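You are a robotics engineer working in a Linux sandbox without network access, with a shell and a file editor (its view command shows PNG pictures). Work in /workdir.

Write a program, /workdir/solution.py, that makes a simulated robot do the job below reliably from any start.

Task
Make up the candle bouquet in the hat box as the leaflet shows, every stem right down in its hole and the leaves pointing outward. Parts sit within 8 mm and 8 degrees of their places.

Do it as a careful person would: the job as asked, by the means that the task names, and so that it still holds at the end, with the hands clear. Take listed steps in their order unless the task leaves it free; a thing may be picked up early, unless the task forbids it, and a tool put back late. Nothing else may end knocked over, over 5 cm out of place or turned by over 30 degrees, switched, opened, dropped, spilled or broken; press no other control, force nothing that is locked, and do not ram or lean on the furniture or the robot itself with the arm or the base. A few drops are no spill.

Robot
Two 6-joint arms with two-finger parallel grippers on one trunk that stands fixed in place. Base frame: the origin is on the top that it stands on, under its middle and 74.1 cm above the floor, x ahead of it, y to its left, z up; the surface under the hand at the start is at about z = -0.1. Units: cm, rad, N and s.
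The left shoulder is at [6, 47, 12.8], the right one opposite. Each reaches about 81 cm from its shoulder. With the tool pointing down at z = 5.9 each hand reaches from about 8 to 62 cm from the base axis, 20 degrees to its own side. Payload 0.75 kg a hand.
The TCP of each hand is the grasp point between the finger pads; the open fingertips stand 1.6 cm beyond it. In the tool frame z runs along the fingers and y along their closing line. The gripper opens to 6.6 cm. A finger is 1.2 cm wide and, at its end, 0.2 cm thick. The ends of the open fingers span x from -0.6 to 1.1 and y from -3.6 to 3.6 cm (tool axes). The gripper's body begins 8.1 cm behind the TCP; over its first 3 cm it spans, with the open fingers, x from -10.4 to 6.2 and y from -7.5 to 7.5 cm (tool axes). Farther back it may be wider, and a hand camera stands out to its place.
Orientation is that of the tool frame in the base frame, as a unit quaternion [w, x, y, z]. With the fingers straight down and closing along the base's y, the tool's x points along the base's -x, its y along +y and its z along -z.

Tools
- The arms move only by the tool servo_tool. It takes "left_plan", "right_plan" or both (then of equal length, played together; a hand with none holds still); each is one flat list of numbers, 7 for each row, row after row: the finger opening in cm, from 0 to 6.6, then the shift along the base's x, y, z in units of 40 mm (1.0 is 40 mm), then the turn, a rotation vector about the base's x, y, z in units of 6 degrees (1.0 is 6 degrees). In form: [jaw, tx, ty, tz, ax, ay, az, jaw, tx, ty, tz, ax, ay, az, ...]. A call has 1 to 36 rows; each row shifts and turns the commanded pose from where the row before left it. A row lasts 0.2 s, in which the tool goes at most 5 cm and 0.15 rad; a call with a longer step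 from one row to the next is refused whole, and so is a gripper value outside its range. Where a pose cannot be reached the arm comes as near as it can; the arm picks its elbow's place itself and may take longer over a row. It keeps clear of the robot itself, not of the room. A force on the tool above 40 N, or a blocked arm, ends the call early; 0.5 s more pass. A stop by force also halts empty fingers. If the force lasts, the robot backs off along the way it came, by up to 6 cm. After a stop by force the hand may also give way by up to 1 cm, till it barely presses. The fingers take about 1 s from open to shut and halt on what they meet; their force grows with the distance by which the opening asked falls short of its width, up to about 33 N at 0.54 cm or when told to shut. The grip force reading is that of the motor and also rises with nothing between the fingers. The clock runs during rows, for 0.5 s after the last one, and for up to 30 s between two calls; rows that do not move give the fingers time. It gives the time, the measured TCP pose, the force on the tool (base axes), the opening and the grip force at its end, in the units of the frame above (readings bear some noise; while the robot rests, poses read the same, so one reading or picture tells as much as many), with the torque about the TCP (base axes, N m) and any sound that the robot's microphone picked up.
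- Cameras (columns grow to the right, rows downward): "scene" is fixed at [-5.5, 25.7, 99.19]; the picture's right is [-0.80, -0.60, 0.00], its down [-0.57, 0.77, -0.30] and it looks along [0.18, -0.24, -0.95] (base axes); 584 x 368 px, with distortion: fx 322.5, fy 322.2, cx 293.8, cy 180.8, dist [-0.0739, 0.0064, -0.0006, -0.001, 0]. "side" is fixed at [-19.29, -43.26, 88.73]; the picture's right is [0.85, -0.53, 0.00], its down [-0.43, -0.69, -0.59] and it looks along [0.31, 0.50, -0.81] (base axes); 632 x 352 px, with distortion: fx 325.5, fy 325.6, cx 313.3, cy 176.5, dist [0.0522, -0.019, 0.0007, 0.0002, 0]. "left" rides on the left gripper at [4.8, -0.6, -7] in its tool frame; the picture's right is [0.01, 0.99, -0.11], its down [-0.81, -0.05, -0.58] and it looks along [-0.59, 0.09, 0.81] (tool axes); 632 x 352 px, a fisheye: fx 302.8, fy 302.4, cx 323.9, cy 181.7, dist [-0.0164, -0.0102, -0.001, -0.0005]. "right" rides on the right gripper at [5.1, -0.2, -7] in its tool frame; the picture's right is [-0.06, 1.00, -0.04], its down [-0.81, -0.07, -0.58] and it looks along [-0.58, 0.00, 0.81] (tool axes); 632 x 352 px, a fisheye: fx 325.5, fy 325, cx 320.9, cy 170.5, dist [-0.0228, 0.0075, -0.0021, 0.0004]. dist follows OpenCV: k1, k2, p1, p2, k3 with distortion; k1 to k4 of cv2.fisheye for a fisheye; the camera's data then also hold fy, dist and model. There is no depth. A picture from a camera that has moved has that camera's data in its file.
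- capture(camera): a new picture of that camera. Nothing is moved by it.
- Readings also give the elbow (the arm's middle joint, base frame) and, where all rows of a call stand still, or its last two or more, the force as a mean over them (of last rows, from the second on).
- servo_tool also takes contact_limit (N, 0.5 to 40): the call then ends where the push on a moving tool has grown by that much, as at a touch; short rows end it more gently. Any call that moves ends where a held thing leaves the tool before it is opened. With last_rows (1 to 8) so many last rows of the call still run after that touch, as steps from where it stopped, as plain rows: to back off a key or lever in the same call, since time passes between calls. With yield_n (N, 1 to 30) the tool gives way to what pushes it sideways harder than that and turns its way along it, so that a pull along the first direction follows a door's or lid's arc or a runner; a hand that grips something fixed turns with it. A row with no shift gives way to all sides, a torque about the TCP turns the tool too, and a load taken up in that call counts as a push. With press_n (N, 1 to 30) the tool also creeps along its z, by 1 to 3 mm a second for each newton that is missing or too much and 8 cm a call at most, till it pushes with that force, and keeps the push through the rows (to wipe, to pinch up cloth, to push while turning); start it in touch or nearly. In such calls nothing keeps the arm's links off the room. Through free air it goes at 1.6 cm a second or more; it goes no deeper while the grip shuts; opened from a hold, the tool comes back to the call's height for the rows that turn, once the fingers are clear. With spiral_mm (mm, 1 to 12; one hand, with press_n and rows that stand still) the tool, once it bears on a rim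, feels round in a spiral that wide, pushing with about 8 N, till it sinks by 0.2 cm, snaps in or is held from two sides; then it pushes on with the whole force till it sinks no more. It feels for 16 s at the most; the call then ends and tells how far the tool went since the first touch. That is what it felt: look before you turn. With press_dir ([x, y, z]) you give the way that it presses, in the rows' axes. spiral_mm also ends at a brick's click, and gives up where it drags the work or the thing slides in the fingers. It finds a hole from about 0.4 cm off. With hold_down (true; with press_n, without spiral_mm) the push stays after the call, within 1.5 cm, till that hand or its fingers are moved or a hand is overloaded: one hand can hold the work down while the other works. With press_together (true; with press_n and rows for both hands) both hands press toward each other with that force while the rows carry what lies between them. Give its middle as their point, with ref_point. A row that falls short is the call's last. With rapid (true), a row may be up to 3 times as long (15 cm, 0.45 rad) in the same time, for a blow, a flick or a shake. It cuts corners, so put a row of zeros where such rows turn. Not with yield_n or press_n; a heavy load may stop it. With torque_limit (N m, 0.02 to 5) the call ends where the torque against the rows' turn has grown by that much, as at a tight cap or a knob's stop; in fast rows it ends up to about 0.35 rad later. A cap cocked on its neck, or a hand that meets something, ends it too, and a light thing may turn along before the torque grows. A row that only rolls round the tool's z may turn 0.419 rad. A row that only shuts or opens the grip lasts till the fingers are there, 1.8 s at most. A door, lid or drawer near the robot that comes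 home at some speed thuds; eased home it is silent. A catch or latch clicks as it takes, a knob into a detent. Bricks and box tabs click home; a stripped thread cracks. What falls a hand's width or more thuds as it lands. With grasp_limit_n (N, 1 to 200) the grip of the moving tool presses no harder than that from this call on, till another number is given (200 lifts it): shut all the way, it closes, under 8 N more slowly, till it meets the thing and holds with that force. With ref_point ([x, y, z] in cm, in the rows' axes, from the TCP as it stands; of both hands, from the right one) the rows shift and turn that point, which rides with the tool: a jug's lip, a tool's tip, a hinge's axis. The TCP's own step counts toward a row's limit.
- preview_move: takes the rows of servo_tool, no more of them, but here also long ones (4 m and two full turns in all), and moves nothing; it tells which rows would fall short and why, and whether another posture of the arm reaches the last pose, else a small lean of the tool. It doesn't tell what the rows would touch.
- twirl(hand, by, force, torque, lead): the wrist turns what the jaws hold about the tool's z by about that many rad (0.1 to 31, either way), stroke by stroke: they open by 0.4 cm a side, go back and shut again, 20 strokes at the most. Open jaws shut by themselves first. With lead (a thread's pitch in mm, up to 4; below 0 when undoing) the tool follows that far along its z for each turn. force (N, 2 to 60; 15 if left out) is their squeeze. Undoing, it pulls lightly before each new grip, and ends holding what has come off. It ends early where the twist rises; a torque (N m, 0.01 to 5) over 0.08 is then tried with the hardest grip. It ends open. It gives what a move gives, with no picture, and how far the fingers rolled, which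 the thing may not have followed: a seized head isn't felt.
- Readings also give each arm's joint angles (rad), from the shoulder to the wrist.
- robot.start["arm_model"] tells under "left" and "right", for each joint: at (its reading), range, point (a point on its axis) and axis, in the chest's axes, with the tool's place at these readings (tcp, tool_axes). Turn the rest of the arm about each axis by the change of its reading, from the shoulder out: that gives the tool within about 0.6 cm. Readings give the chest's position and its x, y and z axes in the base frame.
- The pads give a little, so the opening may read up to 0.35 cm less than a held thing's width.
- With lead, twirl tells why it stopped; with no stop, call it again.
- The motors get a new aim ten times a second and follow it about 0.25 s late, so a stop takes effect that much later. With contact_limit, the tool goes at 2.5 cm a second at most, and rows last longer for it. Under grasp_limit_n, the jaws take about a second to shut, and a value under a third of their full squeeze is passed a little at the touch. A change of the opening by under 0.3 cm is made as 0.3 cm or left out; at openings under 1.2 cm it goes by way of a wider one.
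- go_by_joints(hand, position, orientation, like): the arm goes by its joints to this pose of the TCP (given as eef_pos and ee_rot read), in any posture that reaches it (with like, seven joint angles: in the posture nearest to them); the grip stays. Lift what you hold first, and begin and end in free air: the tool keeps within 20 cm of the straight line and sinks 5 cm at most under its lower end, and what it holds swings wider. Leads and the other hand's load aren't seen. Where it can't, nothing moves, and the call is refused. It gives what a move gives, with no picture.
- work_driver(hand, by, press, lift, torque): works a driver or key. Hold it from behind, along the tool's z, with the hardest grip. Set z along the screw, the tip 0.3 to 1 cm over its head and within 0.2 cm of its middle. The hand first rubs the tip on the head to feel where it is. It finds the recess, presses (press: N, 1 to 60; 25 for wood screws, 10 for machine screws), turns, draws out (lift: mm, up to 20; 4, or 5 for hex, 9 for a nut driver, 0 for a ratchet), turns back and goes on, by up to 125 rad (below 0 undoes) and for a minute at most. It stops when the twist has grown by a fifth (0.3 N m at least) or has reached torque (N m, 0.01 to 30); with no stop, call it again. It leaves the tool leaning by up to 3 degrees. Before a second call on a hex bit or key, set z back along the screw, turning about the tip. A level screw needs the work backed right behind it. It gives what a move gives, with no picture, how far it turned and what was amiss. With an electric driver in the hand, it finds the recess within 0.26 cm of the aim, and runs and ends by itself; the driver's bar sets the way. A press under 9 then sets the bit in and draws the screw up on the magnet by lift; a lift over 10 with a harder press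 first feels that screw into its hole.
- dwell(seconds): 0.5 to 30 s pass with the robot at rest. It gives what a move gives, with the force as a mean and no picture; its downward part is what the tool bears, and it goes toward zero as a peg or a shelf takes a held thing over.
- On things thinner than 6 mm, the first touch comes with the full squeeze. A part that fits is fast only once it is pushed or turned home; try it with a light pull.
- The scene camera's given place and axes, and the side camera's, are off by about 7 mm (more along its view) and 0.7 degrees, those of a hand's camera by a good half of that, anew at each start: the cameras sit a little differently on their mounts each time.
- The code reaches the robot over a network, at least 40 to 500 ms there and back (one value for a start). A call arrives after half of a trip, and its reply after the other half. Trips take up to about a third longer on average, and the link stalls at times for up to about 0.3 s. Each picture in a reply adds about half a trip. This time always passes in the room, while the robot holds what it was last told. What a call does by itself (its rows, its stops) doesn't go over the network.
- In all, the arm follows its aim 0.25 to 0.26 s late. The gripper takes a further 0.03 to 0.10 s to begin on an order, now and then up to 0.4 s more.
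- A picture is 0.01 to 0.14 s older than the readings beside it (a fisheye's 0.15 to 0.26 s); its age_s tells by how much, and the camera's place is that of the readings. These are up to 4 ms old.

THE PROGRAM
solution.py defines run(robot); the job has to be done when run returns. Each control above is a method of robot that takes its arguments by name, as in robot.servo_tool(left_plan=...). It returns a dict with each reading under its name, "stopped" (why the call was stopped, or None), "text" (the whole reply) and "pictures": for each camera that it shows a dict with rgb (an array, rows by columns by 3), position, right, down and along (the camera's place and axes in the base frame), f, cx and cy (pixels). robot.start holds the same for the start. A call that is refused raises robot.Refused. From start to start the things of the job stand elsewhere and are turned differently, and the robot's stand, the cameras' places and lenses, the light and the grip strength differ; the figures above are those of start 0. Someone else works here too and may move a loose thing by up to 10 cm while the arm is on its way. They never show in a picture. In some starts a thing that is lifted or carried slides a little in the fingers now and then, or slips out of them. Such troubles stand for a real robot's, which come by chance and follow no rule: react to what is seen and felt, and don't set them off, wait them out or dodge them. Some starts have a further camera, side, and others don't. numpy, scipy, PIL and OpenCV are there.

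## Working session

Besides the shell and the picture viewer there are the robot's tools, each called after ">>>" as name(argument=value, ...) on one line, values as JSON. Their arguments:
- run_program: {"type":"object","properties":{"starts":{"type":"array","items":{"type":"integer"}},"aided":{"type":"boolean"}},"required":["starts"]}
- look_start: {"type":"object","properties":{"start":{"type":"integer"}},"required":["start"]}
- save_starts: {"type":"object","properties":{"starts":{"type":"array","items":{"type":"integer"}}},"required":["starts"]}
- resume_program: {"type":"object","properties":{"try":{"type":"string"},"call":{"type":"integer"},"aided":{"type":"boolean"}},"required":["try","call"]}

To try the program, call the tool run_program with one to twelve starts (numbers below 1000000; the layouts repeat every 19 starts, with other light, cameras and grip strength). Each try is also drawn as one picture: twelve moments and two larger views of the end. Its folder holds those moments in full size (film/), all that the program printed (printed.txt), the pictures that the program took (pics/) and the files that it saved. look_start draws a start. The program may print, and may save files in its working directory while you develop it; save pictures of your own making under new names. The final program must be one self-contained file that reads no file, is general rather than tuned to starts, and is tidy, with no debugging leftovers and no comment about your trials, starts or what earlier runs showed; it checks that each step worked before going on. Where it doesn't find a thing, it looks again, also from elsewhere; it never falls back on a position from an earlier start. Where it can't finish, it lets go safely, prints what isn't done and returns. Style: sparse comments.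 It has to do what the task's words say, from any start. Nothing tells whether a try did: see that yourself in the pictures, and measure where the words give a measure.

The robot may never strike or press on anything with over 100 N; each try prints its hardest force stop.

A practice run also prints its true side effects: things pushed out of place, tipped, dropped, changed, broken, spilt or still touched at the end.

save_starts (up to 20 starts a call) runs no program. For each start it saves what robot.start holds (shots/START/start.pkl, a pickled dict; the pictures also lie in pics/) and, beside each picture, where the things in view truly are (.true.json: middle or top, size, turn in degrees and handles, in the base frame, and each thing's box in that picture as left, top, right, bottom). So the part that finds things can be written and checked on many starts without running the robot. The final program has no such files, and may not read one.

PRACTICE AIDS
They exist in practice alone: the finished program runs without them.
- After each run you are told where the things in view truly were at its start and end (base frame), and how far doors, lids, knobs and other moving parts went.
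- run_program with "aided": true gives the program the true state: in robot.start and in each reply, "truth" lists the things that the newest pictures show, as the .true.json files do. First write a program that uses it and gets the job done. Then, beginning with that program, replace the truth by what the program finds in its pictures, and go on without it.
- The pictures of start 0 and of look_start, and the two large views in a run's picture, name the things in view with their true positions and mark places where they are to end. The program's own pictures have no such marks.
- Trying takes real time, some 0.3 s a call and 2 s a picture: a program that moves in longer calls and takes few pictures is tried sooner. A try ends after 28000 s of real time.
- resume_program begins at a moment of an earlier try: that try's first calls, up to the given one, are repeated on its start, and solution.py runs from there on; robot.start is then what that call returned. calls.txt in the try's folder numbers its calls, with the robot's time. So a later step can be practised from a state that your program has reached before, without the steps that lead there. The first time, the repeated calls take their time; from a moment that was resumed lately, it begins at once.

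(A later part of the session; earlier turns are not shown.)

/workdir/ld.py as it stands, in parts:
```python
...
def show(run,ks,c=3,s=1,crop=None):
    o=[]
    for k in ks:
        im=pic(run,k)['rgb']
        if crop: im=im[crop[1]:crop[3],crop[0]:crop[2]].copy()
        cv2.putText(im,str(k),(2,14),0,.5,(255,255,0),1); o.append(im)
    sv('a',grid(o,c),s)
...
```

```bash
cd /workdir && cat src/a_core.py src/b_box.py
```

```text
"""Make up the candle bouquet: leaves, white rose, red roses, then buds.

Each arm first calibrates itself and its camera on the holes of the hat box and of its rack.
Lengths are in cm and angles in rad.
"""
import contextlib
import functools
import itertools
from dataclasses import dataclass

import cv2
import numpy as np
from scipy.optimize import brentq, least_squares, linear_sum_assignment
from scipy.spatial.transform import Rotation

UP = np.array([0.0, 0.0, 1.0])
DEG = np.pi / 180

UPPER_ARM, FOREARM, HAND = np.array([5.955, 0.0, 30.0]), 30.0, 19.98
SHOULDER_BACK, ELBOW_STRAIGHT, WRIST_BENT, ROLL_END = -0.45, 0.6, 2.1, 2.93
OPEN = 6.6
FINGERTIPS = np.array([0.33, 0.0, 1.6])
TRUNK = np.array([(0, 0, 3, 5.6), (0, 0, 7, 5), (0, 0, 10, 3.8)]
                 + [(3.8 - 0.38 * z, 0, z, 2.6) for z in range(13, 40, 2)])

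BOX_HEIGHT, BOX_DEPTH = 6.1, 3.4
RIM_RADIUS, RIM_HEIGHT = 9.95, 0.7
RACK_HEIGHT, RACK_DEPTH = 3.6, 3.0
STEM_RADIUS = 0.22
CEILING = 19.0  # above every flower
SQUEEZE = 25


@dataclass(frozen=True)
class Kind:
    """A kind of stem. Heights count from its tip."""
    name: str
    head: tuple  # (height, radius) from the bottom up
    top: float
    grip_height: float
    grip_point: tuple  # where that height lies in the tool frame
    grip_width: float
    lean: float  # the hand's lean at which its camera sees the tip best


LEAF = Kind("leaf", ((5.3, 0.47), (6.0, 0.47), (6.5, 0.47)), 9.1, 5.5, (0.25, 0, 1.6), 0.95, 16 * DEG)
WHITE = Kind("white rose", ((10.0, 1.2), (11.4, 1.75), (12.8, 2.05)), 15.0, 12.7, (0.33, 0, 0.7), 3.75, 6 * DEG)
RED = Kind("red rose", ((7.5, 1.3), (9.0, 1.75), (10.6, 2.1)), 13.0, 10.4, (0.33, 0, 0.7), 3.8, 6 * DEG)
BUD = Kind("bud", ((6.0, 0.7), (7.2, 1.1), (8.4, 1.25), (9.6, 1.15)), 10.8, 8.4, (0.33, 0, 0.7), 2.2, 8 * DEG)
ORDER = LEAF, WHITE, RED, BUD

BOX_HOLES = np.r_[0, [radius * np.exp(1j * (first + 72 * k) * DEG)
                      for radius, first in ((5.2, 0), (8.3, 0), (8.1, 36)) for k in range(5)]]
HOLE_KINDS = [WHITE] + 5 * [RED] + 5 * [LEAF] + 5 * [BUD]
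RACK_HOLES = np.array([complex(x, y) for x in (-10.5, -3.5, 3.5, 10.5) for y in (-4, 4)])


class Trouble(Exception):
    """A step did not go as planned."""


class Slipped(Exception):
    """The held stem has left the fingers."""


# ---------------------------------------------------------------- geometry

def rot_y(a):
    c, s = np.cos(a), np.sin(a)
    return np.array([[c, 0, s], [0, 1, 0], [-s, 0, c]])


def rot_z(a):
    c, s = np.cos(a), np.sin(a)
    return np.array([[c, -s, 0], [s, c, 0], [0, 0, 1]])


def turn(vector):
    return cv2.Rodrigues(np.array(vector, float))[0]


def turn_vector(rotation):
    return Rotation.from_matrix(rotation).as_rotvec()


def wrap(angle, period=2 * np.pi):
    return (angle + period / 2) % period - period / 2


def norm(v):
    return np.linalg.norm(v, axis=-1)


def unit(v):
    return v / norm(v)[..., None]


def bearing(v):
    return np.arctan2(v[..., 1], v[..., 0])


def level(angle):
    return np.stack([np.cos(angle), np.sin(angle), np.zeros_like(angle)], -1)


def hand_axes(side_angle, lean=0.0):
    """Fingers down, the camera toward side_angle, the wrist leaning that way by lean."""
    return rot_z(side_angle) @ rot_y(lean) @ np.diag([1.0, -1.0, -1.0])


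# ---------------------------------------------------------------- pictures

class View:
    """A picture with its camera."""

    def __init__(self, picture):
        self.rgb = np.asarray(picture["rgb"], np.float32)
        self.place = np.array(picture["position"], float)
        axes = np.array([picture["right"], picture["down"], picture["along"]], float).T
        self.axes = Rotation.from_matrix(axes).as_matrix()
        self.focal = np.array([picture["f"], picture.get("fy", picture["f"])])
        self.middle = np.array([picture["cx"], picture["cy"]])
        self.dist = np.array(picture.get("dist", np.zeros(5)), float)
        self.fisheye = picture.get("model") == "fisheye"
        self.clear = np.ones(self.rgb.shape[:2], np.float32)
        self.reading = self.tool = None

    def pixels(self, local):
        d = self.dist
        if self.fisheye:
            r = np.hypot(local[..., 0], local[..., 1]) + 1e-12
            t = np.arctan2(r, local[..., 2])
            t2 = np.minimum(t * t, 1.7)
            bent = t * (1 + t2 * (d[0] + t2 * (d[1] + t2 * (d[2] + t2 * d[3]))))
            flat = local[..., :2] * (bent / r)[..., None]
        else:
            x, y = local[..., 0] / local[..., 2], local[..., 1] / local[..., 2]
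            r2 = x * x + y * y
            k = 1 + r2 * (d[0] + r2 * (d[1] + r2 * d[4]))
            flat = np.stack([x * k + 2 * d[2] * x * y + d[3] * (r2 + 2 * x * x),
                             y * k + d[2] * (r2 + 2 * y * y) + 2 * d[3] * x * y], -1)
        return flat * self.focal + self.middle

    def project(self, points):
        return self.pixels((points - self.place) @ self.axes)

    def rays(self, pixels):
        flat = (np.asarray(pixels, float) - self.middle) / self.focal
        for _ in range(8):
            r = norm(flat)[..., None] + 1e-12
            local = np.concatenate([flat, r / np.tan(r) if self.fisheye else np.ones_like(r)], -1)
            flat = flat + (pixels - self.pixels(local)) / self.focal
        return unit(local) @ self.axes.T

    def at_height(self, pixels, z):
        rays = self.rays(pixels)
        return self.place + rays * ((z - self.place[2]) / rays[..., 2])[..., None]

    def shows(self, pixels):
        return sample(self.clear, pixels) > 0.99


def sample(image, pixels):
    """Bilinear values at pixels of any shape, zero outside the image."""
    flat = np.asarray(pixels, np.float32).reshape(-1, 2)
    count = len(flat)
    grid = np.zeros((count // 256 + 1, 256, 2), np.float32)
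    grid.reshape(-1, 2)[:count] = flat
    values = cv2.remap(image, grid, None, cv2.INTER_LINEAR).reshape(-1, *image.shape[2:])
    return values[:count].reshape(np.shape(pixels)[:-1] + image.shape[2:])


def plane_grid(middle, half_x, half_y, step):
    x, y = np.meshgrid(np.arange(-half_x, half_x + 1e-6, step),
                       np.arange(-half_y, half_y + 1e-6, step), indexing="ij")
    return middle + np.stack([x, y, np.zeros_like(x)], -1)


def blur(image, sigma):
    return cv2.GaussianBlur(np.asarray(image, np.float32), (0, 0), sigma)


def ring_mean(image, inner, outer):
    n = int(np.ceil(outer))
    r = np.hypot(*np.mgrid[-n:n + 1, -n:n + 1])
    kernel = ((r >= inner) & (r <= outer)).astype(np.float32)
    return cv2.filter2D(np.asarray(image, np.float32), -1, kernel / kernel.sum())


def peak(score):
    return np.unravel_index(np.argmax(score), score.shape)


def ramp(x, zero, one):
    return np.clip((x - zero) / (one - zero), 0, 1)


def tints(rgb):
    """Log ratios of red and of blue to green."""
    log = np.log(rgb + 6)
    return log[..., 0] - log[..., 1], log[..., 2] - log[..., 1]


def foam_likeness(rgb):
    red, blue = tints(rgb)
    return (ramp(red, -0.06, -0.14) * ramp(red, -0.62, -0.48) * ramp(blue, 0.02, -0.04)
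            * ramp(blue, -0.6, -0.45) * ramp(rgb[..., 1], 60, 85))


def is_wood(rgb):
    red, blue = tints(rgb)
    return (red > -0.08) & (red < 0.5) & (blue < 0.04) & (red > blue + 0.08)


def greenness(rgb):
    return ramp(np.maximum(*tints(rgb)), -0.02, -0.5)


def petal_likeness(kind, rgb):
    blush = np.mean(tints(rgb), 0)
    if kind is RED:
        return ramp(blush, 0.3, 0.9)
    if kind is BUD:
        return ramp(blush, 0.0, 0.25) - ramp(blush, 0.4, 0.9)
    return 0.3 * ramp(abs(blush + 0.08), 0.3, 0.15)


# ---------------------------------------------------------------- the hat box and the racks

class Board:
    """Something with a pattern of upright holes, at a pose (x, y, z, yaw)."""

    def __init__(self, pattern, depth, finder, pose):
        self.pattern, self.depth, self.finder = pattern, depth, finder
        self.pose = np.array(pose, float)

    def holes(self, pose=None):
        x, y, z, yaw = self.pose if pose is None else pose
        flat = complex(x, y) + self.pattern * np.exp(1j * yaw)
        return np.c_[flat.real, flat.imag, np.full(len(flat), z)]

    def bottoms(self):
        return self.holes() - self.depth * UP

    def spots(self, view):
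        return view.at_height(self.finder(view, self.pose[:3]), self.pose[2])

    def name(self, spots, tolerance):
        """The spots that lie on a hole, and the numbers of those holes."""
        spot, numbers = np.nonzero(norm(spots[:, None] - self.holes()) < tolerance)
        return spots[spot], numbers

    def search(self, spots, middle, doubt):
        """Lay the pattern over the spots, near a middle that is known to within doubt."""
        if not len(spots):
            self.pose[:2] = middle[:2]
            return
        seen = spots[:, 0] + 1j * spots[:, 1]
        fits = []
        for twist in np.arange(-90, 90, 1.5) * DEG:
            middles = seen[:, None] - self.pattern * np.exp(1j * (self.pose[3] + twist))
            tried = middles.ravel()
            gaps = abs(middles - tried[:, None, None]).min(2)
            cost = (np.minimum(gaps / 0.8, 1).sum(1) + 0.5 * abs(twist)
                    + (abs(tried - complex(*middle[:2])) / doubt) ** 2)
            best = tried[cost.argmin()]
            fits.append((cost.min(), best.real, best.imag, self.pose[2], self.pose[3] + twist))
        self.pose = np.array(min(fits)[1:])

    def adjust(self, spots, numbers):
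        """Shift and turn the pose a little, onto spots of known holes."""
        holes = self.holes()[numbers]
        middle = holes.mean(0)
        levers, misses = holes - middle, spots - holes
        twist = np.cross(levers, misses)[:, 2].sum() / ((levers ** 2).sum() + 15)
        place = spots.mean(0) + rot_z(twist) @ (self.pose[:3] - middle)
        self.pose = np.r_[place, self.pose[3] + twist]

    def track(self, view):
        """Follow a small shift. Gives the holes seen, by number, or None if the board has moved."""
        all_spots = self.spots(view)
        spots, numbers = self.name(all_spots, 0.65)
        log('   track', len(all_spots), numbers, (spots - self.holes()[numbers])[:, :2].mean(0) if len(spots) else '', norm(spots - self.holes()[numbers]).max(initial=0))
        if len(spots) < len(all_spots) / 2:
            return None
        if len(spots):
            self.adjust(spots, numbers)
        return dict(zip(numbers, spots))


def spot_box(views, z):
    """The middle of the green disc, or None."""
    grid = plane_grid(np.array([18.0, 0.0, z]), 30, 36, 0.25)
    foam = np.mean([foam_likeness(sample(blur(view.rgb, 0.8), view.project(grid)))
                    * view.shows(view.project(grid)) for view in views], 0)
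    score = ring_mean(foam, 0, 38) - 0.5 * ring_mean(foam, 40, 48)
    best = peak(score)
    log('   spot', grid[best], score[best])
    return grid[best] if score[best] > 0.08 else None


def spot_rim(views, near):
    """The middle of the box by its thin white rim, which shows however full it is."""
    grid = plane_grid(near + RIM_HEIGHT * UP, 18, 18, 0.1)
    votes = 0
    for view in views:
        white = np.log(blur(view.rgb.min(2), 0.7) + 10)
        ridge = cv2.morphologyEx(white, cv2.MORPH_TOPHAT, cv2.getStructuringElement(cv2.MORPH_ELLIPSE, (7, 7)))
        votes += sample(ramp(ridge, 0.05, 0.3) * view.clear, view.project(grid))
    inner = np.s_[105:-105, 105:-105]
    score = ring_mean(votes, 10 * RIM_RADIUS - 1.5, 10 * RIM_RADIUS + 1.5)
    return grid[inner][peak(score[inner])] - RIM_HEIGHT * UP


def foam_holes(view, near):
    """Pixels of the dark round spots that have foam all round them."""
    grid = plane_grid(near, 13, 13, 0.05)
    pixels = view.project(grid)
    top = sample(view.rgb, pixels)
    light = blur(top[..., 1], 1.2)
    foam = (np.mean(tints(blur(top, 2)), 0) < -0.06) & view.shows(pixels)
    around = ring_mean(light, 12, 15) + 1
    spread = np.sqrt(np.maximum(ring_mean(light ** 2, 12, 15) - (around - 1) ** 2, 0)) / around
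    dark = 1 - ring_mean(light, 0, 4) / around
    steep = unit(grid - view.place)[..., 2] < -0.62
    good = (dark > 0.3) & (ring_mean(foam, 12, 15) > 0.85) & (spread < 0.25 * dark) & steep
    found = []
    for i, j in np.argwhere(good & (dark == cv2.dilate(dark, np.ones((21, 21))))):
        if min(i, j) < 10 or max(i, j) >= len(grid) - 10:
            continue
        window = np.s_[i - 9:i + 10, j - 9:j + 10]
        depth = 1 - light[window] / around[i, j]
        weight = ramp(depth / depth.max(), 0.45, 0.7)
        found.append(view.project(np.tensordot(weight, grid[window], 2) / weight.sum()))
    return np.array(found).reshape(-1, 2)


def wood_holes(view, near):
    """Pixels of the dark round spots in wood. Their far sides don't count: stems cover them."""
    grid = plane_grid(near, 24, 20, 0.08)
    pixels = view.project(grid)
    smooth = blur(view.rgb, 0.7)
    light = smooth[..., 0]
    wood = light * is_wood(smooth) * view.clear
    core = ring_mean(sample(light, pixels), 0, 3.5)
    steep = unit(grid - view.place)[..., 2] < -0.6
    likely = (core < 0.75 * ring_mean(sample(wood, pixels), 7, 9)) & view.shows(pixels) & steep
    spokes = level(bearing(grid[likely] - view.place)[:, None] + np.linspace(70, 290, 9) * DEG)
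    around = sample(wood, view.project(grid[likely][:, None] + 0.65 * spokes)).min(1, initial=255)
    dark = np.zeros_like(core)
    dark[likely] = 1 - core[likely] / (around + 1)
    radii = np.arange(0.01, 0.7, 0.02)
    found = []
    for middle in grid[(dark > 0.35) & (dark == cv2.dilate(dark, np.ones((17, 17))))]:
        spokes = level(bearing(middle - view.place) + np.linspace(70, 290, 15) * DEG)
        circle = np.c_[spokes[:, :2], np.ones(len(spokes))]
        for _ in range(3):
            profile = sample(light, view.project(middle + radii[:, None, None] * spokes))
            floor = np.median(profile[:10])
            inside = ramp(profile, np.maximum(profile[-3:].mean(0), floor + 1), floor)
            edge = 0.02 * ramp(inside, 0.3, 0.7).sum(0)
            fit = np.linalg.lstsq(circle, edge, rcond=None)[0]
            middle = middle + (*fit[:2], 0)
        if 0.25 < fit[2] < 0.46 and np.std(circle @ fit - edge) < 0.035:
            found.append(view.project(middle))
    return np.array(found).reshape(-1, 2)


def hole_is_free(view, hole):
    """Whether a hole shows its black core. A stem in it would look alike there and behind it."""
    green = view.rgb[..., 1] + 3
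    core = ring_mean(sample(green, view.project(plane_grid(hole, 0.4, 0.4, 0.05))), 0, 3)[3:-3, 3:-3].min()
    behind = hole + np.linspace(0.4, 0.8, 9)[:, None] * level(bearing(hole - view.place))
    log('   core', core / np.median(sample(green, view.project(behind)) + 1e-6))
    return 0 < core < 0.45 * np.median(sample(green, view.project(behind)))


# ---------------------------------------------------------------- stems in pictures

def blade_points(out, across):
    """Points of a leaf's blade from its stem's tip; across is -1 and 1 at the edges."""
    out, across = np.meshgrid(out, across)
    half = np.interp(out, (0.4, 1.0, 1.7, 2.4, 3.2, 4.0, 4.6), (0.3, 0.9, 1.35, 1.45, 1.15, 0.55, 0.1))
    return np.stack([out, across * half, 6.26 + 0.595 * out], -1).reshape(-1, 3)


def blade_direction(view, tip, near=0.0, within=np.pi):
    """The way that an upright leaf's blade points, and how well it fits (up to 1)."""
    green = greenness(blur(view.rgb, 0.8))
    angles = near + np.arange(-within, within, 0.5 * DEG)
    turns = np.array([rot_z(angle).T for angle in angles])
    out = np.linspace(1.2, 4.4, 17)
    score = 0
    for across, sign in (((-0.9, -0.7, -0.4, 0.4, 0.7, 0.9), 1), ((-1.6, -1.3, -1.1, 1.1, 1.3, 1.6), -1)):
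        pixels = view.project(tip + blade_points(out, across) @ turns)
        shown = view.shows(pixels)
        score += sign * ((sample(green, pixels) - 0.4) * shown).sum(1) / (shown.sum(1) + 10)
    return angles[score.argmax()], score.max()


def leaf_stance(view, bottom, outward):
    """How far a leaf stands above the bottom of its hole and is turned from outward, and the fit."""
    fits = [(rise, *blade_direction(view, bottom + rise * UP, outward, 60 * DEG))
            for rise in np.arange(-0.3, 2.6, 0.1)]
    rise, blade, fit = max(fits, key=lambda found: found[2])
    return max(rise + 0.1, 0), blade - outward, fit


def presence(views, kind, tip):
    """How well the pictures show an upright stem of this kind at tip (up to 1)."""
    height, radius = max(kind.head, key=lambda ring: ring[1])
    scores = []
    for view in views:
        pixels = view.project(plane_grid(tip + height * UP, radius / 2, radius / 2, radius / 8))
        shown = view.shows(pixels)
        if shown.mean() > 0.7 and kind is LEAF:
            scores.append(blade_direction(view, tip)[1])
        elif shown.mean() > 0.7:
            scores.append(petal_likeness(kind, sample(blur(view.rgb, 1.0), pixels[shown])).mean())
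    return np.median(scores) if scores else 0.0


def find_tip(view, kind, expected):
    """The tip of the held stem in the tool frame, seen against the foam, or None."""
    place, axes = view.tool
    grip = np.array(kind.grip_point)
    length, along = norm(expected - grip), unit(expected - grip)

    def pixel(point):
        return view.project(place + point @ axes.T)

    head = [expected - height * along + (radius + 0.2, 0, 0) for height, radius in kind.head]
    base, aim = pixel(grip), pixel(expected)
    rows = np.arange(pixel(np.array(head))[:, 1].min(), 1, -0.5)
    share = (rows - base[1]) / (aim[1] - base[1])
    halves = [norm(pixel(point + (0, STEM_RADIUS, 0)) - pixel(point)) for point in (grip, expected)]
    half = np.interp(share, (0, 1), halves)
    columns = base[0] + (aim[0] - base[0] + np.linspace(-2.4, 2.4, 41)[:, None] * halves[1]) * share
    red, green, blue = cv2.split(blur(view.rgb, 0.8) + 10)

    def darkness(image):
        """For each line from the head and each row, how much darker it is than both its sides."""
        at = [sample(image, np.dstack(np.broadcast_arrays(columns + k * half, rows)))
              for k in (-1.7, -0.55, 0.55, 1.7)]
        return np.minimum(at[0] - at[1], at[3] - at[2])

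    # Colour shows the stem against any ground, but fades toward the tip, which mirrors the foam.
    coloured = np.maximum(*(darkness(weight * np.log(red + blue) - np.log(green)) for weight in (1.0, 1.6)))
    plain = darkness(np.log(red + blue))
    runs = np.cumsum(np.sqrt(np.clip(coloured, 0, 1)) - 0.22, 1)
    line = runs.max(1).argmax()
    profile = np.maximum(coloured[line], plain[line])
    end = np.cumsum(np.clip(profile, 0, 0.14) - 0.07).argmax()
    if end < 8:
        log('   tip none')
        return None
    last = slice(end - 8, end + 1)
    end += np.cumsum(profile[last] - 0.45 * profile[last].max()).argmax() - 8
    found = np.array([columns[line, end], rows[end] + 0.25 * half[end]])
    if rows[end] < 4 and aim[1] < found[1]:
        found = base + (found - base) * (aim[1] - base[1]) / (found[1] - base[1])
    ray, eye = view.rays(found) @ axes, (view.place - place) @ axes - grip
    tip = grip + eye + ray * (np.sqrt(max((eye @ ray) ** 2 - eye @ eye + length ** 2, 0)) - eye @ ray)
    log('   tip', np.median(profile[:end + 1]), tip - expected, found)
    return tip
```

```bash
cd /workdir && cat src/c_arm.py src/d_plan.py
```

```text
# ---------------------------------------------------------------- the arms

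def finger_edges(opening, sign):
    """Three edges that outline a fingertip for the hand camera, in the tool frame."""
    y = opening / 2
    return np.array([[(1.13, y + 0.83, 0.1), (0.83, y + 0.18, 1.6)],
                     [(0.83, y, 1.6), (-0.16, y, 1.6)],
                     [(-0.16, y, 1.6), (-1.23, y + 0.29, -1.4)]]) * (1, sign, 1)


def finger_hull(opening, sign):
    corners = [(x, opening / 2 + y, z)
               for z, xs, ys in ((1.6, (-0.2, 0.85), (0, 0.2)),
                                 (-3.0, (-1.8, 2.2), (0.3, 3.2)),
                                 (-6.5, (-2.4, 2.4), (0.1, 3.5)))
               for x in xs for y in ys]
    return np.array(corners) * (1, sign, 1)


class Arm:
    """One arm with its camera. Poses are true ones: readings plus the calibrated errors."""

    def __init__(self, robot, side):
        self.robot, self.side = robot, side
        self.sign = 1 if side == "left" else -1
        model = robot.start["arm_model"][side]
        chest = np.array(robot.start["chest position"])
        self.shoulder = chest + model["point"][1]
        self.error = np.zeros(12)  # joint offsets, then the camera's shift and turn on its mount
        self.slack = np.zeros(6)
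        self.jaw = OPEN
        self.box = self.rack = None
        self.tip = None  # of the held stem, in the tool frame
        self.note(robot.start)
        self.lens = view = View(robot.start["pictures"][side])
        axes = Rotation.from_matrix(np.array(model["tool_axes"]).T).as_matrix()
        self.mount = axes.T @ (view.place - chest - model["tcp"]), axes.T @ view.axes

    def forward(self, q):
        axes = rot_z(q[0]) @ rot_y(q[1])
        elbow = self.shoulder + axes @ UPPER_ARM
        axes = axes @ rot_y(q[2])
        wrist = elbow + FOREARM * axes[:, 2]
        axes = axes @ rot_z(q[3]) @ rot_y(q[4]) @ rot_z(q[5])
        return wrist + HAND * axes[:, 2], axes

    def inverse(self, place, axes):
        wrist = place - HAND * axes[:, 2] - self.shoulder
        d, upper = norm(wrist), norm(UPPER_ARM)
        crook = np.arctan2(UPPER_ARM[0], UPPER_ARM[2])
        at_shoulder = np.arccos(min((upper ** 2 + d * d - FOREARM ** 2) / (2 * upper * d), 1))
        at_elbow = np.arccos(min((d * d - upper ** 2 - FOREARM ** 2) / (2 * upper * FOREARM), 1))
        q = [bearing(wrist), np.arccos(wrist[2] / d) - at_shoulder - crook, at_elbow + crook]
        m = (rot_z(q[0]) @ rot_y(q[1] + q[2])).T @ axes
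        return np.array(q + [np.arctan2(m[1, 2], m[0, 2]), np.arccos(np.clip(m[2, 2], -1, 1)),
                             np.arctan2(m[2, 1], -m[2, 0])])

    def note(self, reply):
        q = np.delete(reply[self.side + "_joint angles"], 2)
        q[[0, 3, 5]] *= -self.sign
        # The place is read more finely than the joints are.
        place = self.forward(q)[0]
        slope = np.array([self.forward(q + 1e-5 * e)[0] - place for e in np.eye(6)]).T / 1e-5
        miss = reply[self.side + "_eef_pos"] - place
        self.reading = q + slope.T @ np.linalg.solve(slope @ slope.T + 60 * np.eye(3), miss)
        self.width = reply[self.side + "_grip_width"]
        self.force = np.array(reply[self.side + "_contact_force"])

    @property
    def joints(self):
        return self.reading + self.error[:6]

    @property
    def pose(self):
        return self.forward(self.joints)

    @property
    def lowest(self):
        return FINGERTIPS if self.tip is None else self.tip

    def camera_on_tool(self, error=None):
        error = self.error if error is None else error
        return self.mount[0] + error[6:9], turn(error[9:12]) @ self.mount[1]

    def sight(self, pixel, distance):
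        """The point of the tool frame that shows at a pixel."""
        offset, facing = self.camera_on_tool()
        return offset + distance * facing @ (self.lens.rays(np.array(pixel)) @ self.lens.axes)

    def aim(self, view, error=None):
        """Give a picture of this hand its true camera pose."""
        error = self.error if error is None else error
        place, axes = view.tool = self.forward(view.reading + error[:6])
        offset, facing = self.camera_on_tool(error)
        view.place, view.axes = place + axes @ offset, axes @ facing
        return view

    def look(self):
        view = View(self.robot.capture(camera=self.side)["pictures"][self.side])
        axes = view.axes @ self.mount[1].T
        view.reading = (self.inverse(view.place - axes @ self.mount[0], axes) + self.reading) / 2
        place, axes = self.aim(view).tool
        for sign in (1, -1):
            hull = finger_hull(self.width, sign)
            hull = (hull[:, None] + hull[None]).reshape(-1, 3) / 2
            outline = cv2.convexHull(view.project(place + hull @ axes.T).round().astype(np.int32))
            cv2.fillConvexPoly(view.clear, outline, 0)
        view.clear = cv2.erode(view.clear, np.ones((5, 5)))
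        return view

    def send(self, rows, **options):
        for first in range(0, len(rows), 36):
            plan = [float(value) for row in rows[first:first + 36] for value in row]
            try:
                reply = self.robot.servo_tool(**{self.side + "_plan": plan}, **options)
            except self.robot.Refused as refusal:
                raise Trouble(refusal) from refusal
            self.note(reply)
            if self.tip is not None and self.jaw == 0 and (
                    "left the tool" in (reply["stopped"] or "") or self.width < 0.25):
                raise Slipped
            if reply["stopped"]:
                raise Trouble(reply["stopped"])

    def follow(self, path, step, rest=1):
        """Run along path(0..1), which gives true joint angles, leading each joint by its play."""
        count = 2
        while True:
            share = np.linspace(0, 1, count + 1)
            share -= 0.5 * np.sin(2 * np.pi * share) / (2 * np.pi)
            wanted = np.array([path(s) for s in share]) - self.error[:6]
            wanted[0] = self.reading
            shifts, turns = self.steps(wanted)
            excess = max(norm(shifts).max() / step, norm(turns).max() / 0.115)
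            if excess <= 1:
                break
            count = max(count + 1, int(count * excess))
            if count > 200:
                raise Trouble("no smooth way for the arm")
        sag, play = map(np.array, zip(*map(self.give, wanted)))
        slack = [self.slack]
        for change in np.diff(wanted, axis=0) / play[1:]:
            slack.append(np.clip(slack[-1] + np.clip(10 * change, -1, 1), -1, 1))
        rows = [[self.jaw, *shift / 4, *swing / (6 * DEG)]
                for shift, swing in zip(*self.steps(wanted + sag + play * slack))]
        self.send(rows + rest * [[self.jaw] + 6 * [0]])
        self.slack = np.clip(slack[-1] + (wanted[-1] - self.reading) / play[-1], -1, 1)

    def give(self, q):
        """How far the joints sag behind their aim, and how far friction holds them off it."""
        out = norm((self.forward(q)[0] - self.shoulder)[:2])
        return (np.array([0, 0.002 - 0.00048 * out, -0.007, 0, 0, 0]),
                np.array([0.002, 0.0055 + 0.00024 * out, 0.008, 0.002, 0.0035, 0.003]))

    def steps(self, joints):
        places, axes = map(np.array, zip(*map(self.forward, joints)))
        return np.diff(places, axis=0), turn_vector(axes[1:] @ axes[:-1].transpose(0, 2, 1))

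    def where(self, point):
        place, axes = self.pose
        return place + axes @ point

    def reach(self, point, target, axes):
        """Joints that put a point of the hand on target, tilting about it as little as needed."""
        across = level(bearing(target - self.shoulder) + np.pi / 2)

        def joints(tilt):
            tilted = turn(tilt * across) @ axes
            return self.inverse(target - tilted @ point, tilted)

        def least_tilt(spare, most):
            for tilt in np.linspace(0, most, 19):
                if spare(joints(tilt)) >= 0:
                    return tilt and brentq(lambda less: spare(joints(less)), 0, tilt, xtol=1e-4)
            raise Trouble("out of reach")

        q = joints(least_tilt(lambda q: q[1] - SHOULDER_BACK, 0.9) or least_tilt(
            lambda q: max(min(q[2] - ELBOW_STRAIGHT, WRIST_BENT - q[4]), SHOULDER_BACK - q[1]), -0.9))
        q[4] = min(q[4], WRIST_BENT)
        return q

    def swing(self, point, target, axes):
        """Go by the joints, with the point changing its height evenly."""
        start, end, height = self.joints, self.reach(point, target, axes), self.where(point)[2]
        end[5] = np.clip(end[5], -ROLL_END, ROLL_END)

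        def path(s):
            place, axes = self.forward(start + s * (end - start))
            place[2] = height + s * (target[2] - height) - axes[2] @ point
            return self.inverse(place, axes)

        self.follow(path, 3.7)

    def slide(self, point, target, axes, step=2.5, rest=1):
        """Move a point of the hand in a straight line."""
        start, facing = self.where(point), self.pose[1]
        swing = turn_vector(axes @ facing.T)
        rest_of_tilt = self.joints - self.reach(point, start, facing)
        self.follow(lambda s: (1 - s) * rest_of_tilt + self.reach(
            point, start + s * (target - start), turn(min(1.5 * s, 1) * swing) @ facing), step, rest)

    def settle(self, point, target, axes, across=0.1, height=0.2):
        """Nudge the hand, against the joints' friction, until a point of it is on target."""
        axes = self.forward(self.reach(point, target, axes))[1]
        for _ in range(7):
            miss, facing = target - self.where(point), self.pose[1]
            askew = norm(turn_vector(axes @ facing.T)) > 1.0 * DEG
            log('      settle', miss, norm(turn_vector(axes @ facing.T)) / DEG)
            if norm(miss[:2]) < across and abs(miss[2]) < height and not askew:
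                return
            self.slide(point, target - 0.15 * miss, axes if askew else facing, rest=0)
        if norm(target - self.where(point)) > 2 * (across + height):
            raise Trouble("the hand doesn't get to its place")

    def set_jaw(self, opening, **options):
        self.jaw = opening
        self.send(3 * [[opening] + 6 * [0]], **options)

    def let_go(self, opening):
        self.tip = None
        self.set_jaw(opening)

    def find_fingertips(self, views):
        """Where the open fingertips show, as (point in the tool frame, pixel) pairs."""
        image = blur(np.mean([view.rgb[..., 1] for view in views], 0), 0.7)
        offset, facing = self.camera_on_tool()
        share = np.linspace(0.1, 0.9, 9)[:, None, None]
        found = []
        for sign in (1, -1):
            edges = finger_edges(OPEN, sign)
            rim = views[0].pixels((edges[:, 0] * (1 - share) + edges[:, 1] * share - offset) @ facing)
            outward = unit(rim[-1] - rim[0])[:, ::-1] * (-sign, sign)
            shift = np.zeros(2)
            for reach, step, gap in ((45, 1.0, 2.0), (1.5, 0.1, 1.0)):
                shifts = shift + plane_grid(np.zeros(3), reach, reach, step)[..., :2]
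                at = shifts[:, :, None, None] + rim
                contrast = sample(image, at + gap * outward) - sample(image, at - gap * outward)
                shift = shifts[peak(contrast.sum((2, 3)))]
            found.append((edges[1].mean(0), rim[4, 1] + shift))
        return found

    def calibrate(self, sightings, fingertips=()):
        """Fit the arm's errors and its boards to sightings (view, board, pixels, hole numbers)."""
        boards = [board for board in (self.box, self.rack) if board]
        spread = np.array([0.035, 0.012, 0.012] + 3 * [0.035] + 3 * [0.4] + 3 * [0.008]
                          + len(boards) * [5, 5, 1, 1])
        poses = np.concatenate([board.pose for board in boards])

        def misses(x):
            holes = {board: board.holes(pose) for board, pose in zip(boards, x[12:].reshape(-1, 4))}
            offset, facing = self.camera_on_tool(x)
            return ([self.aim(view, x).project(holes[board][numbers]) - pixels
                     for view, board, pixels, numbers in sightings]
                    + [2 * (sightings[0][0].pixels((point - offset) @ facing) - pixel)
                       for point, pixel in fingertips])

        def residuals(x):
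            drift = 0.5 * (x - np.r_[np.zeros(12), poses]) / spread
            return np.concatenate([drift] + [miss.ravel() for miss in misses(x)])

        fit = least_squares(residuals, np.r_[self.error, poses], loss="soft_l1", x_scale=spread,
                            max_nfev=40).x
        worst = max(np.median(norm(miss)) for miss in misses(fit)[:len(sightings)])
        log('   fit', len(sightings[-1][2]), fit[12:16], worst)
        if worst > 1.8:
            raise Trouble("the pictures of the holes don't agree")
        self.error = fit[:12]
        for board, pose in zip(boards, fit[12:].reshape(-1, 4)):
            board.pose = pose


# ---------------------------------------------------------------- choosing grips

@dataclass(eq=False)
class Stem:
    kind: Kind
    arm: Arm
    slot: int
    blade: float = 0.0  # a leaf's direction against its rack
    failed_holes: tuple = ()


@dataclass
class Move:
    cost: float
    stem: Stem
    hole: int
    lean: float
    take_side: float  # the camera's side against the rack
    put_side: float  # and against the box
    beside: float = -1.3  # how far beside its hole the tip was last looked at


def stem_balls(kind, tip, blade):
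    """Balls (x, y, z, radius) that fill out an upright stem."""
    balls = [(0, 0, height, radius) for height, radius in kind.head]
    if kind is LEAF:
        points = blade_points((1.5, 2.5, 3.5, 4.2), (-0.6, 0.6)) @ rot_z(blade).T
        balls += [(*point, 0.7) for point in points]
    else:
        balls.append((0, 0, kind.top - 0.6, 0.6))
    return np.array(balls) + (*tip, 0)


def hand_points(arm, opening):
    """Points on the outside of the fingers, the camera and the gripper's body."""
    fingers = [(x, sign * (opening / 2 + y), 1.6 - h)
               for h in np.arange(0, 6.1, 1.0) for sign in (1, -1)
               for x in (-0.2 - 0.36 * h, 0.3, 0.85 + 0.3 * h) for y in (0.08 * h, 0.2 + 0.47 * h)]
    camera = arm.camera_on_tool()[0] + list(itertools.product((-0.6, 1.5), (-0.8, 0.8), (0.6,)))
    rail = list(itertools.product((-3.5, -0.5, 2.5), np.linspace(-7.5, 7.5, 9), (-7, -10)))
    bracket = list(itertools.product((-10.5, -7), (-2.5, 0, 2.5), (-8.5, -14)))
    return np.vstack([fingers, camera, rail, bracket])


def pose_cost(arm, kind, tip, axes, rise, points, balls):
    """How awkward it is to hold an upright stem at tip and to raise it from there."""
    place = tip + kind.grip_height * UP - axes @ kind.grip_point
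    q = arm.inverse(place + rise * UP, axes)
    gap = (norm((place + points @ axes.T)[:, None] - balls[:, :3]) - balls[:, 3]).min()
    spares = np.array([(q[1] - SHOULDER_BACK) / 0.05, (q[2] - ELBOW_STRAIGHT) / 0.6,
                       (WRIST_BENT - q[4]) / 0.13, (ROLL_END - abs(q[5])) / 0.12, gap / 1.0])
    return 4 * (np.maximum(1 - spares, 0) ** 2).sum() + 20 * (spares < 0).sum() + 0.03 * q[5] ** 2


def plan_moves(stem, holes, balls):
    """For each hole, the lean and the sides from which a stem is best taken and put in."""
    arm, kind = stem.arm, stem.kind
    wide, narrow = hand_points(arm, wide_opening(kind)), hand_points(arm, release_opening(kind))

    @functools.cache
    def take(side, lean):
        tip = arm.rack.bottoms()[stem.slot]
        return pose_cost(arm, kind, tip, hand_axes(arm.rack.pose[3] + side, lean), RACK_DEPTH, wide, balls)

    def put(hole, side, lean):
        tip = arm.box.bottoms()[hole]
        return pose_cost(arm, kind, tip, hand_axes(arm.box.pose[3] + side, lean), BOX_DEPTH + 1, narrow, balls)

    def options(hole):
        outward = np.angle(BOX_HOLES[hole])
        sides = np.arange(-180, 180, 15) * DEG
        for extra in np.arange(-4, 17, 2) * DEG:
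            lean = kind.lean + extra
            cost = (extra / (3 * DEG if extra < 0 else 5 * DEG)) ** 2 + 5 * stem.failed_holes.count(hole)
            if kind is LEAF:
                # The blade is frail, so it has to point out between the fingers.
                for skew in np.arange(-20, 21, 5) * DEG:
                    taken, placed = stem.blade + np.pi + skew, outward + np.pi + skew
                    yield Move(cost + (skew / (10 * DEG)) ** 2 + take(taken, lean) + put(hole, placed, lean),
                               stem, hole, lean, taken, placed)
            else:
                # From outside the bouquet the camera sees the hole past the other flowers.
                taking, taken = min((take(side, lean), side) for side in sides)
                putting, placed = min(
                    (put(hole, outward + side, lean) + (hole > 0) * (side / (30 * DEG)) ** 2, outward + side)
                    for side in sides if hole == 0 or abs(side) < 80 * DEG)
                yield Move(cost + taking + putting, stem, hole, lean, taken, placed)

    return [min(options(hole), key=lambda move: move.cost) for hole in holes]


def wide_opening(kind):
    return min(kind.grip_width + 3.2, OPEN)


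def release_opening(kind):
    return 3.6 if kind is LEAF else kind.grip_width + 1.4
```

```bash
cd /workdir && grep -E "MOVE|BLOCKED|SLIPPED|ODD|RETRY|stands|REFIND|FINAL|SURVEY|FAILED" runs/017_start17/log.txt | cut -c1-220
```

```text
[59 p29] MOVE leaf right slot 1 hole 9 cost 0.23 [  16.     -0.53 -180.  ]
[85 p35]    stands 0.8
[85 p35] MOVE leaf right slot 0 hole 10 cost 7.89 [  24.     20.97 -160.  ]
[122 p42]    stands 0.79
[122 p42] MOVE leaf left slot 0 hole 8 cost 0.32 [  16.     -0.23 -180.  ]
[143 p47]    BLOCKED 1.53 [0.29 0.12 0.  ] True
[159 p50]    stands 0.8
[159 p50] MOVE leaf left slot 3 hole 7 cost 0.32 [  16.     -0.23 -180.  ]
[203 p58]    stands 0.87
[203 p58] MOVE leaf left slot 1 hole 6 cost 1.3 [ 20.    -5.23 175.  ]
[235 p65]    stands 0.8
[243 p68]    SURVEY 6 [  0.   -60.     0.     0.2   59.     0.29   0.3  -56.     0.3 ]
[243 p68]    SURVEY 7 [ 0.   -0.5   0.59  0.   -4.    0.67  0.   -1.    0.81]
[243 p68]    SURVEY 8 [  0.     6.     0.6    0.   -60.     0.     0.     2.5    0.78]
[243 p68]    SURVEY 9 [  0.     1.5    0.68   0.     2.     0.75   2.6  -58.5    0.05]
[243 p68]    SURVEY 10 [ 0.    0.5   0.82  0.    1.    0.81  1.6  23.5   0.3 ]
[256 p73] MOVE white rose right slot 7 hole 0 cost 0.0 [   6. -120.  -90.]
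[286 p78]    stands 0.3
[286 p78] MOVE red rose right slot 6 hole 1 cost 0.23 [  6. -15.   0.]
[313 p83]    stands 0.49
[313 p83] MOVE red rose right slot 4 hole 5 cost 2.71 [12. 90.  0.]
[339 p88]    stands 0.63
[339 p88] MOVE red rose left slot 6 hole 3 cost 0.01 [  6. 135.   0.]
[369 p93]    stands 0.78
[369 p93] MOVE red rose left slot 4 hole 2 cost 0.14 [  6. 120.   0.]
[394 p98]    stands 0.74
[394 p98] MOVE red rose left slot 7 hole 4 cost 2.62 [  6. 135.   0.]
[424 p103]    stands 0.73
[424 p103] MOVE bud left slot 5 hole 12 cost 0.86 [  10. -165.    0.]
[450 p108]    stands 0.86
[450 p108] MOVE bud left slot 2 hole 11 cost 1.19 [ 10. 105.   0.]
[482 p114]    BLOCKED 0.12 [-0.39  0.07  0.  ] False
[490 p115]    BLOCKED 1.09 [-0.41  0.08  0.  ] False
[491 p115] RETRY insert the stem doesn't go into its hole
[509 p119]    BLOCKED 1.51 [-0.55 -0.14  0.  ] False
[512 p120]    stands 0.0
[517 p122] MOVE bud right slot 5 hole 15 cost 0.85 [  10. -105.    0.]
[547 p127]    stands 0.98
[547 p127] MOVE bud right slot 3 hole 13 cost 0.92 [  10. -135.    0.]
[574 p132]    stands 0.99
[574 p132] MOVE bud right slot 2 hole 14 cost 3.0 [16. 60.  0.]
[597 p140] REFIND box [18.17 -2.93  5.51 -0.23] [17.25 -2.75  5.51] [18.3  -3.    5.51 -0.26]
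[608 p146] REFIND box [18.31 -3.03  5.51 -0.26] [17.5  -2.5   5.51] [18.16 -2.86  5.51 -0.23]
[608 p146] RETRY insert the holes of the box aren't to be seen
[619 p152] REFIND box [18.3  -2.93  5.51 -0.24] [17.5  -2.5   5.51] [18.14 -2.97  5.51 -0.24]
[630 p158] REFIND box [18.24 -2.96  5.51 -0.25] [17.5  -2.5   5.51] [18.27 -2.99  5.51 -0.25]
[630 p158] RETRY insert the holes of the box aren't to be seen
[642 p161]    stands 1.0
[649 p164]    FINAL [0.3  0.57 0.51 0.55 0.49 0.57 0.5  0.55 0.   0.65 0.73 0.   0.98 0.94 0.   0.97]
[649 p164]    SURVEY 6 [  1.2   14.     0.47   0.     6.     0.68   2.6  -56.5    0.24]
[649 p164]    SURVEY 7 [ 0.    5.5   0.73  0.    6.5   0.42  0.   11.    0.26]
[649 p164]    SURVEY 9 [0.1  1.   0.77 0.   1.5  0.66 0.   1.5  0.44]
[649 p164]    SURVEY 10 [ 2.1  11.    0.29  2.6  59.5   0.18  0.   -0.    0.73]
```

```bash
cd /workdir && awk '/\[450 p108\] MOVE/,/\[517 p122\] MOVE/' runs/017_start17/log.txt | cut -c1-200; python -c "
from ld import *
show('017_start17',[110,111,112,113,114,115,116,117,118,119,120,121],c=3,s=1)
"
```

```text
[450 p108] MOVE bud left slot 2 hole 11 cost 1.19 [ 10. 105.   0.]
[453 p109]    track 5 [0 2 4 5 7] [0.01 0.  ] 0.06
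[453 p109]    there 0.85
[457 p110]    track 3 [2 4 7] [-0.07 -0.02] 0.09
[457 p110]    there 0.75
[457 p110]       settle [-0.18 -0.09 -0.03] 0.48
[458 p110]       settle [-0.12 -0.05  0.27] 0.85
[459 p110]       settle [0.01 0.18 0.01] 0.83
[460 p110]       settle [-0.02 -0.02  0.15] 1.12
[461 p110]       settle [-0.05  0.04 -0.03] 0.23
[462 p110]    width 2.16
[466 p111]    track 3 [15 11  6] [-0.03 -0.05] 0.11
[466 p111]    rim 0.1
[469 p112]    track 3 [2 7 6] [0.01 0.05] 0.08
[469 p112]    tip 0.23 [-0.77  0.05  0.11] [306.73  16.26]
[473 p113]    track 4 [12  1 15  6] [-0.01 -0.05] 0.1
[473 p113]    tip 0.29 [-0.71  0.11  0.1 ] [308.27  15.25]
[474 p113]       settle [-0.1  -0.12 -0.93] 0.99
[475 p113]       settle [-0.09 -0.06  0.04] 1.04
[476 p113]       settle [-0.04  0.15  0.14] 0.24
[477 p113]       settle [ 0.04 -0.1   0.09] 0.3
[478 p113]       settle [ 0.01 -0.14 -0.08] 0.71
[479 p113]       settle [ 0.03 -0.1  -0.12] 0.64
[480 p113]       settle [0.   0.07 0.02] 0.66
[481 p113]    in 0.6 [-0.07 -0.12 -0.12] [ 2.3 -6.8  6.2]
[482 p114]    tip 0.32 [-0.32 -0.12  0.03] [304.91  21.  ]
[482 p114]    core 0.85
[482 p114]    BLOCKED 0.12 [-0.39  0.07  0.  ] False
[484 p114]       settle [-0.01 -0.1   0.01] 0.44
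[485 p114]       settle [-0.09  0.1  -0.26] 0.55
[486 p114]       settle [ 0.06 -0.02  0.26] 0.71
[487 p114]    in 0.6 [-0.12  0.02 -0.13] [ 3.  -6.4  1.3]
[488 p114]    in 0.6 [ 0.15 -0.03 -0.16] [-3.3  7.7 -1.1]
[489 p114]    in 1.8 [-0.44 -0.32 -1.09] [-1.  -1.8 10.8]
[490 p115]    tip 0.39 [-0.27 -0.1   0.02] [305.45  19.99]
[490 p115]    core 0.96
[490 p115]    BLOCKED 1.09 [-0.41  0.08  0.  ] False
[491 p115] RETRY insert the stem doesn't go into its hole
[494 p116]    track 3 [15 11  6] [0. 0.] 0.06
[494 p116]    rim 0.0
[497 p117]    track 4 [ 2  7 11  6] [0.01 0.06] 0.08
[497 p117]    tip 0.3 [ 0.67 -0.14 -0.1 ] [306.89   2.46]
[501 p118]    track 2 [11  6] [-0.01 -0.02] 0.07
[501 p118]    tip 0.35 [ 0.68 -0.11 -0.1 ] [307.52   2.46]
[502 p118]       settle [ 0.04 -0.12 -0.45] 0.49
[503 p118]       settle [0.18 0.23 0.13] 0.5
[504 p118]       settle [0.18 0.1  0.24] 0.36
[505 p118]       settle [-0.09  0.06 -0.06] 0.45
[506 p118]       settle [-0.03 -0.07  0.19] 0.42
[507 p118]    in 0.6 [ 0.1  -0.11 -0.67] [1.6 0.  2.2]
[508 p118]    in 1.8 [-0.12 -0.22 -1.51] [ 0.8 -3.3 11.6]
[509 p119]    tip 0.41 [-0.97  0.09  0.12] [307.08  20.56]
[509 p119]    core 0.58
[509 p119]    BLOCKED 1.51 [-0.55 -0.14  0.  ] False
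[512 p120]    stands 0.0
[517 p122] MOVE bud right slot 5 hole 15 cost 0.85 [  10. -105.    0.]
```

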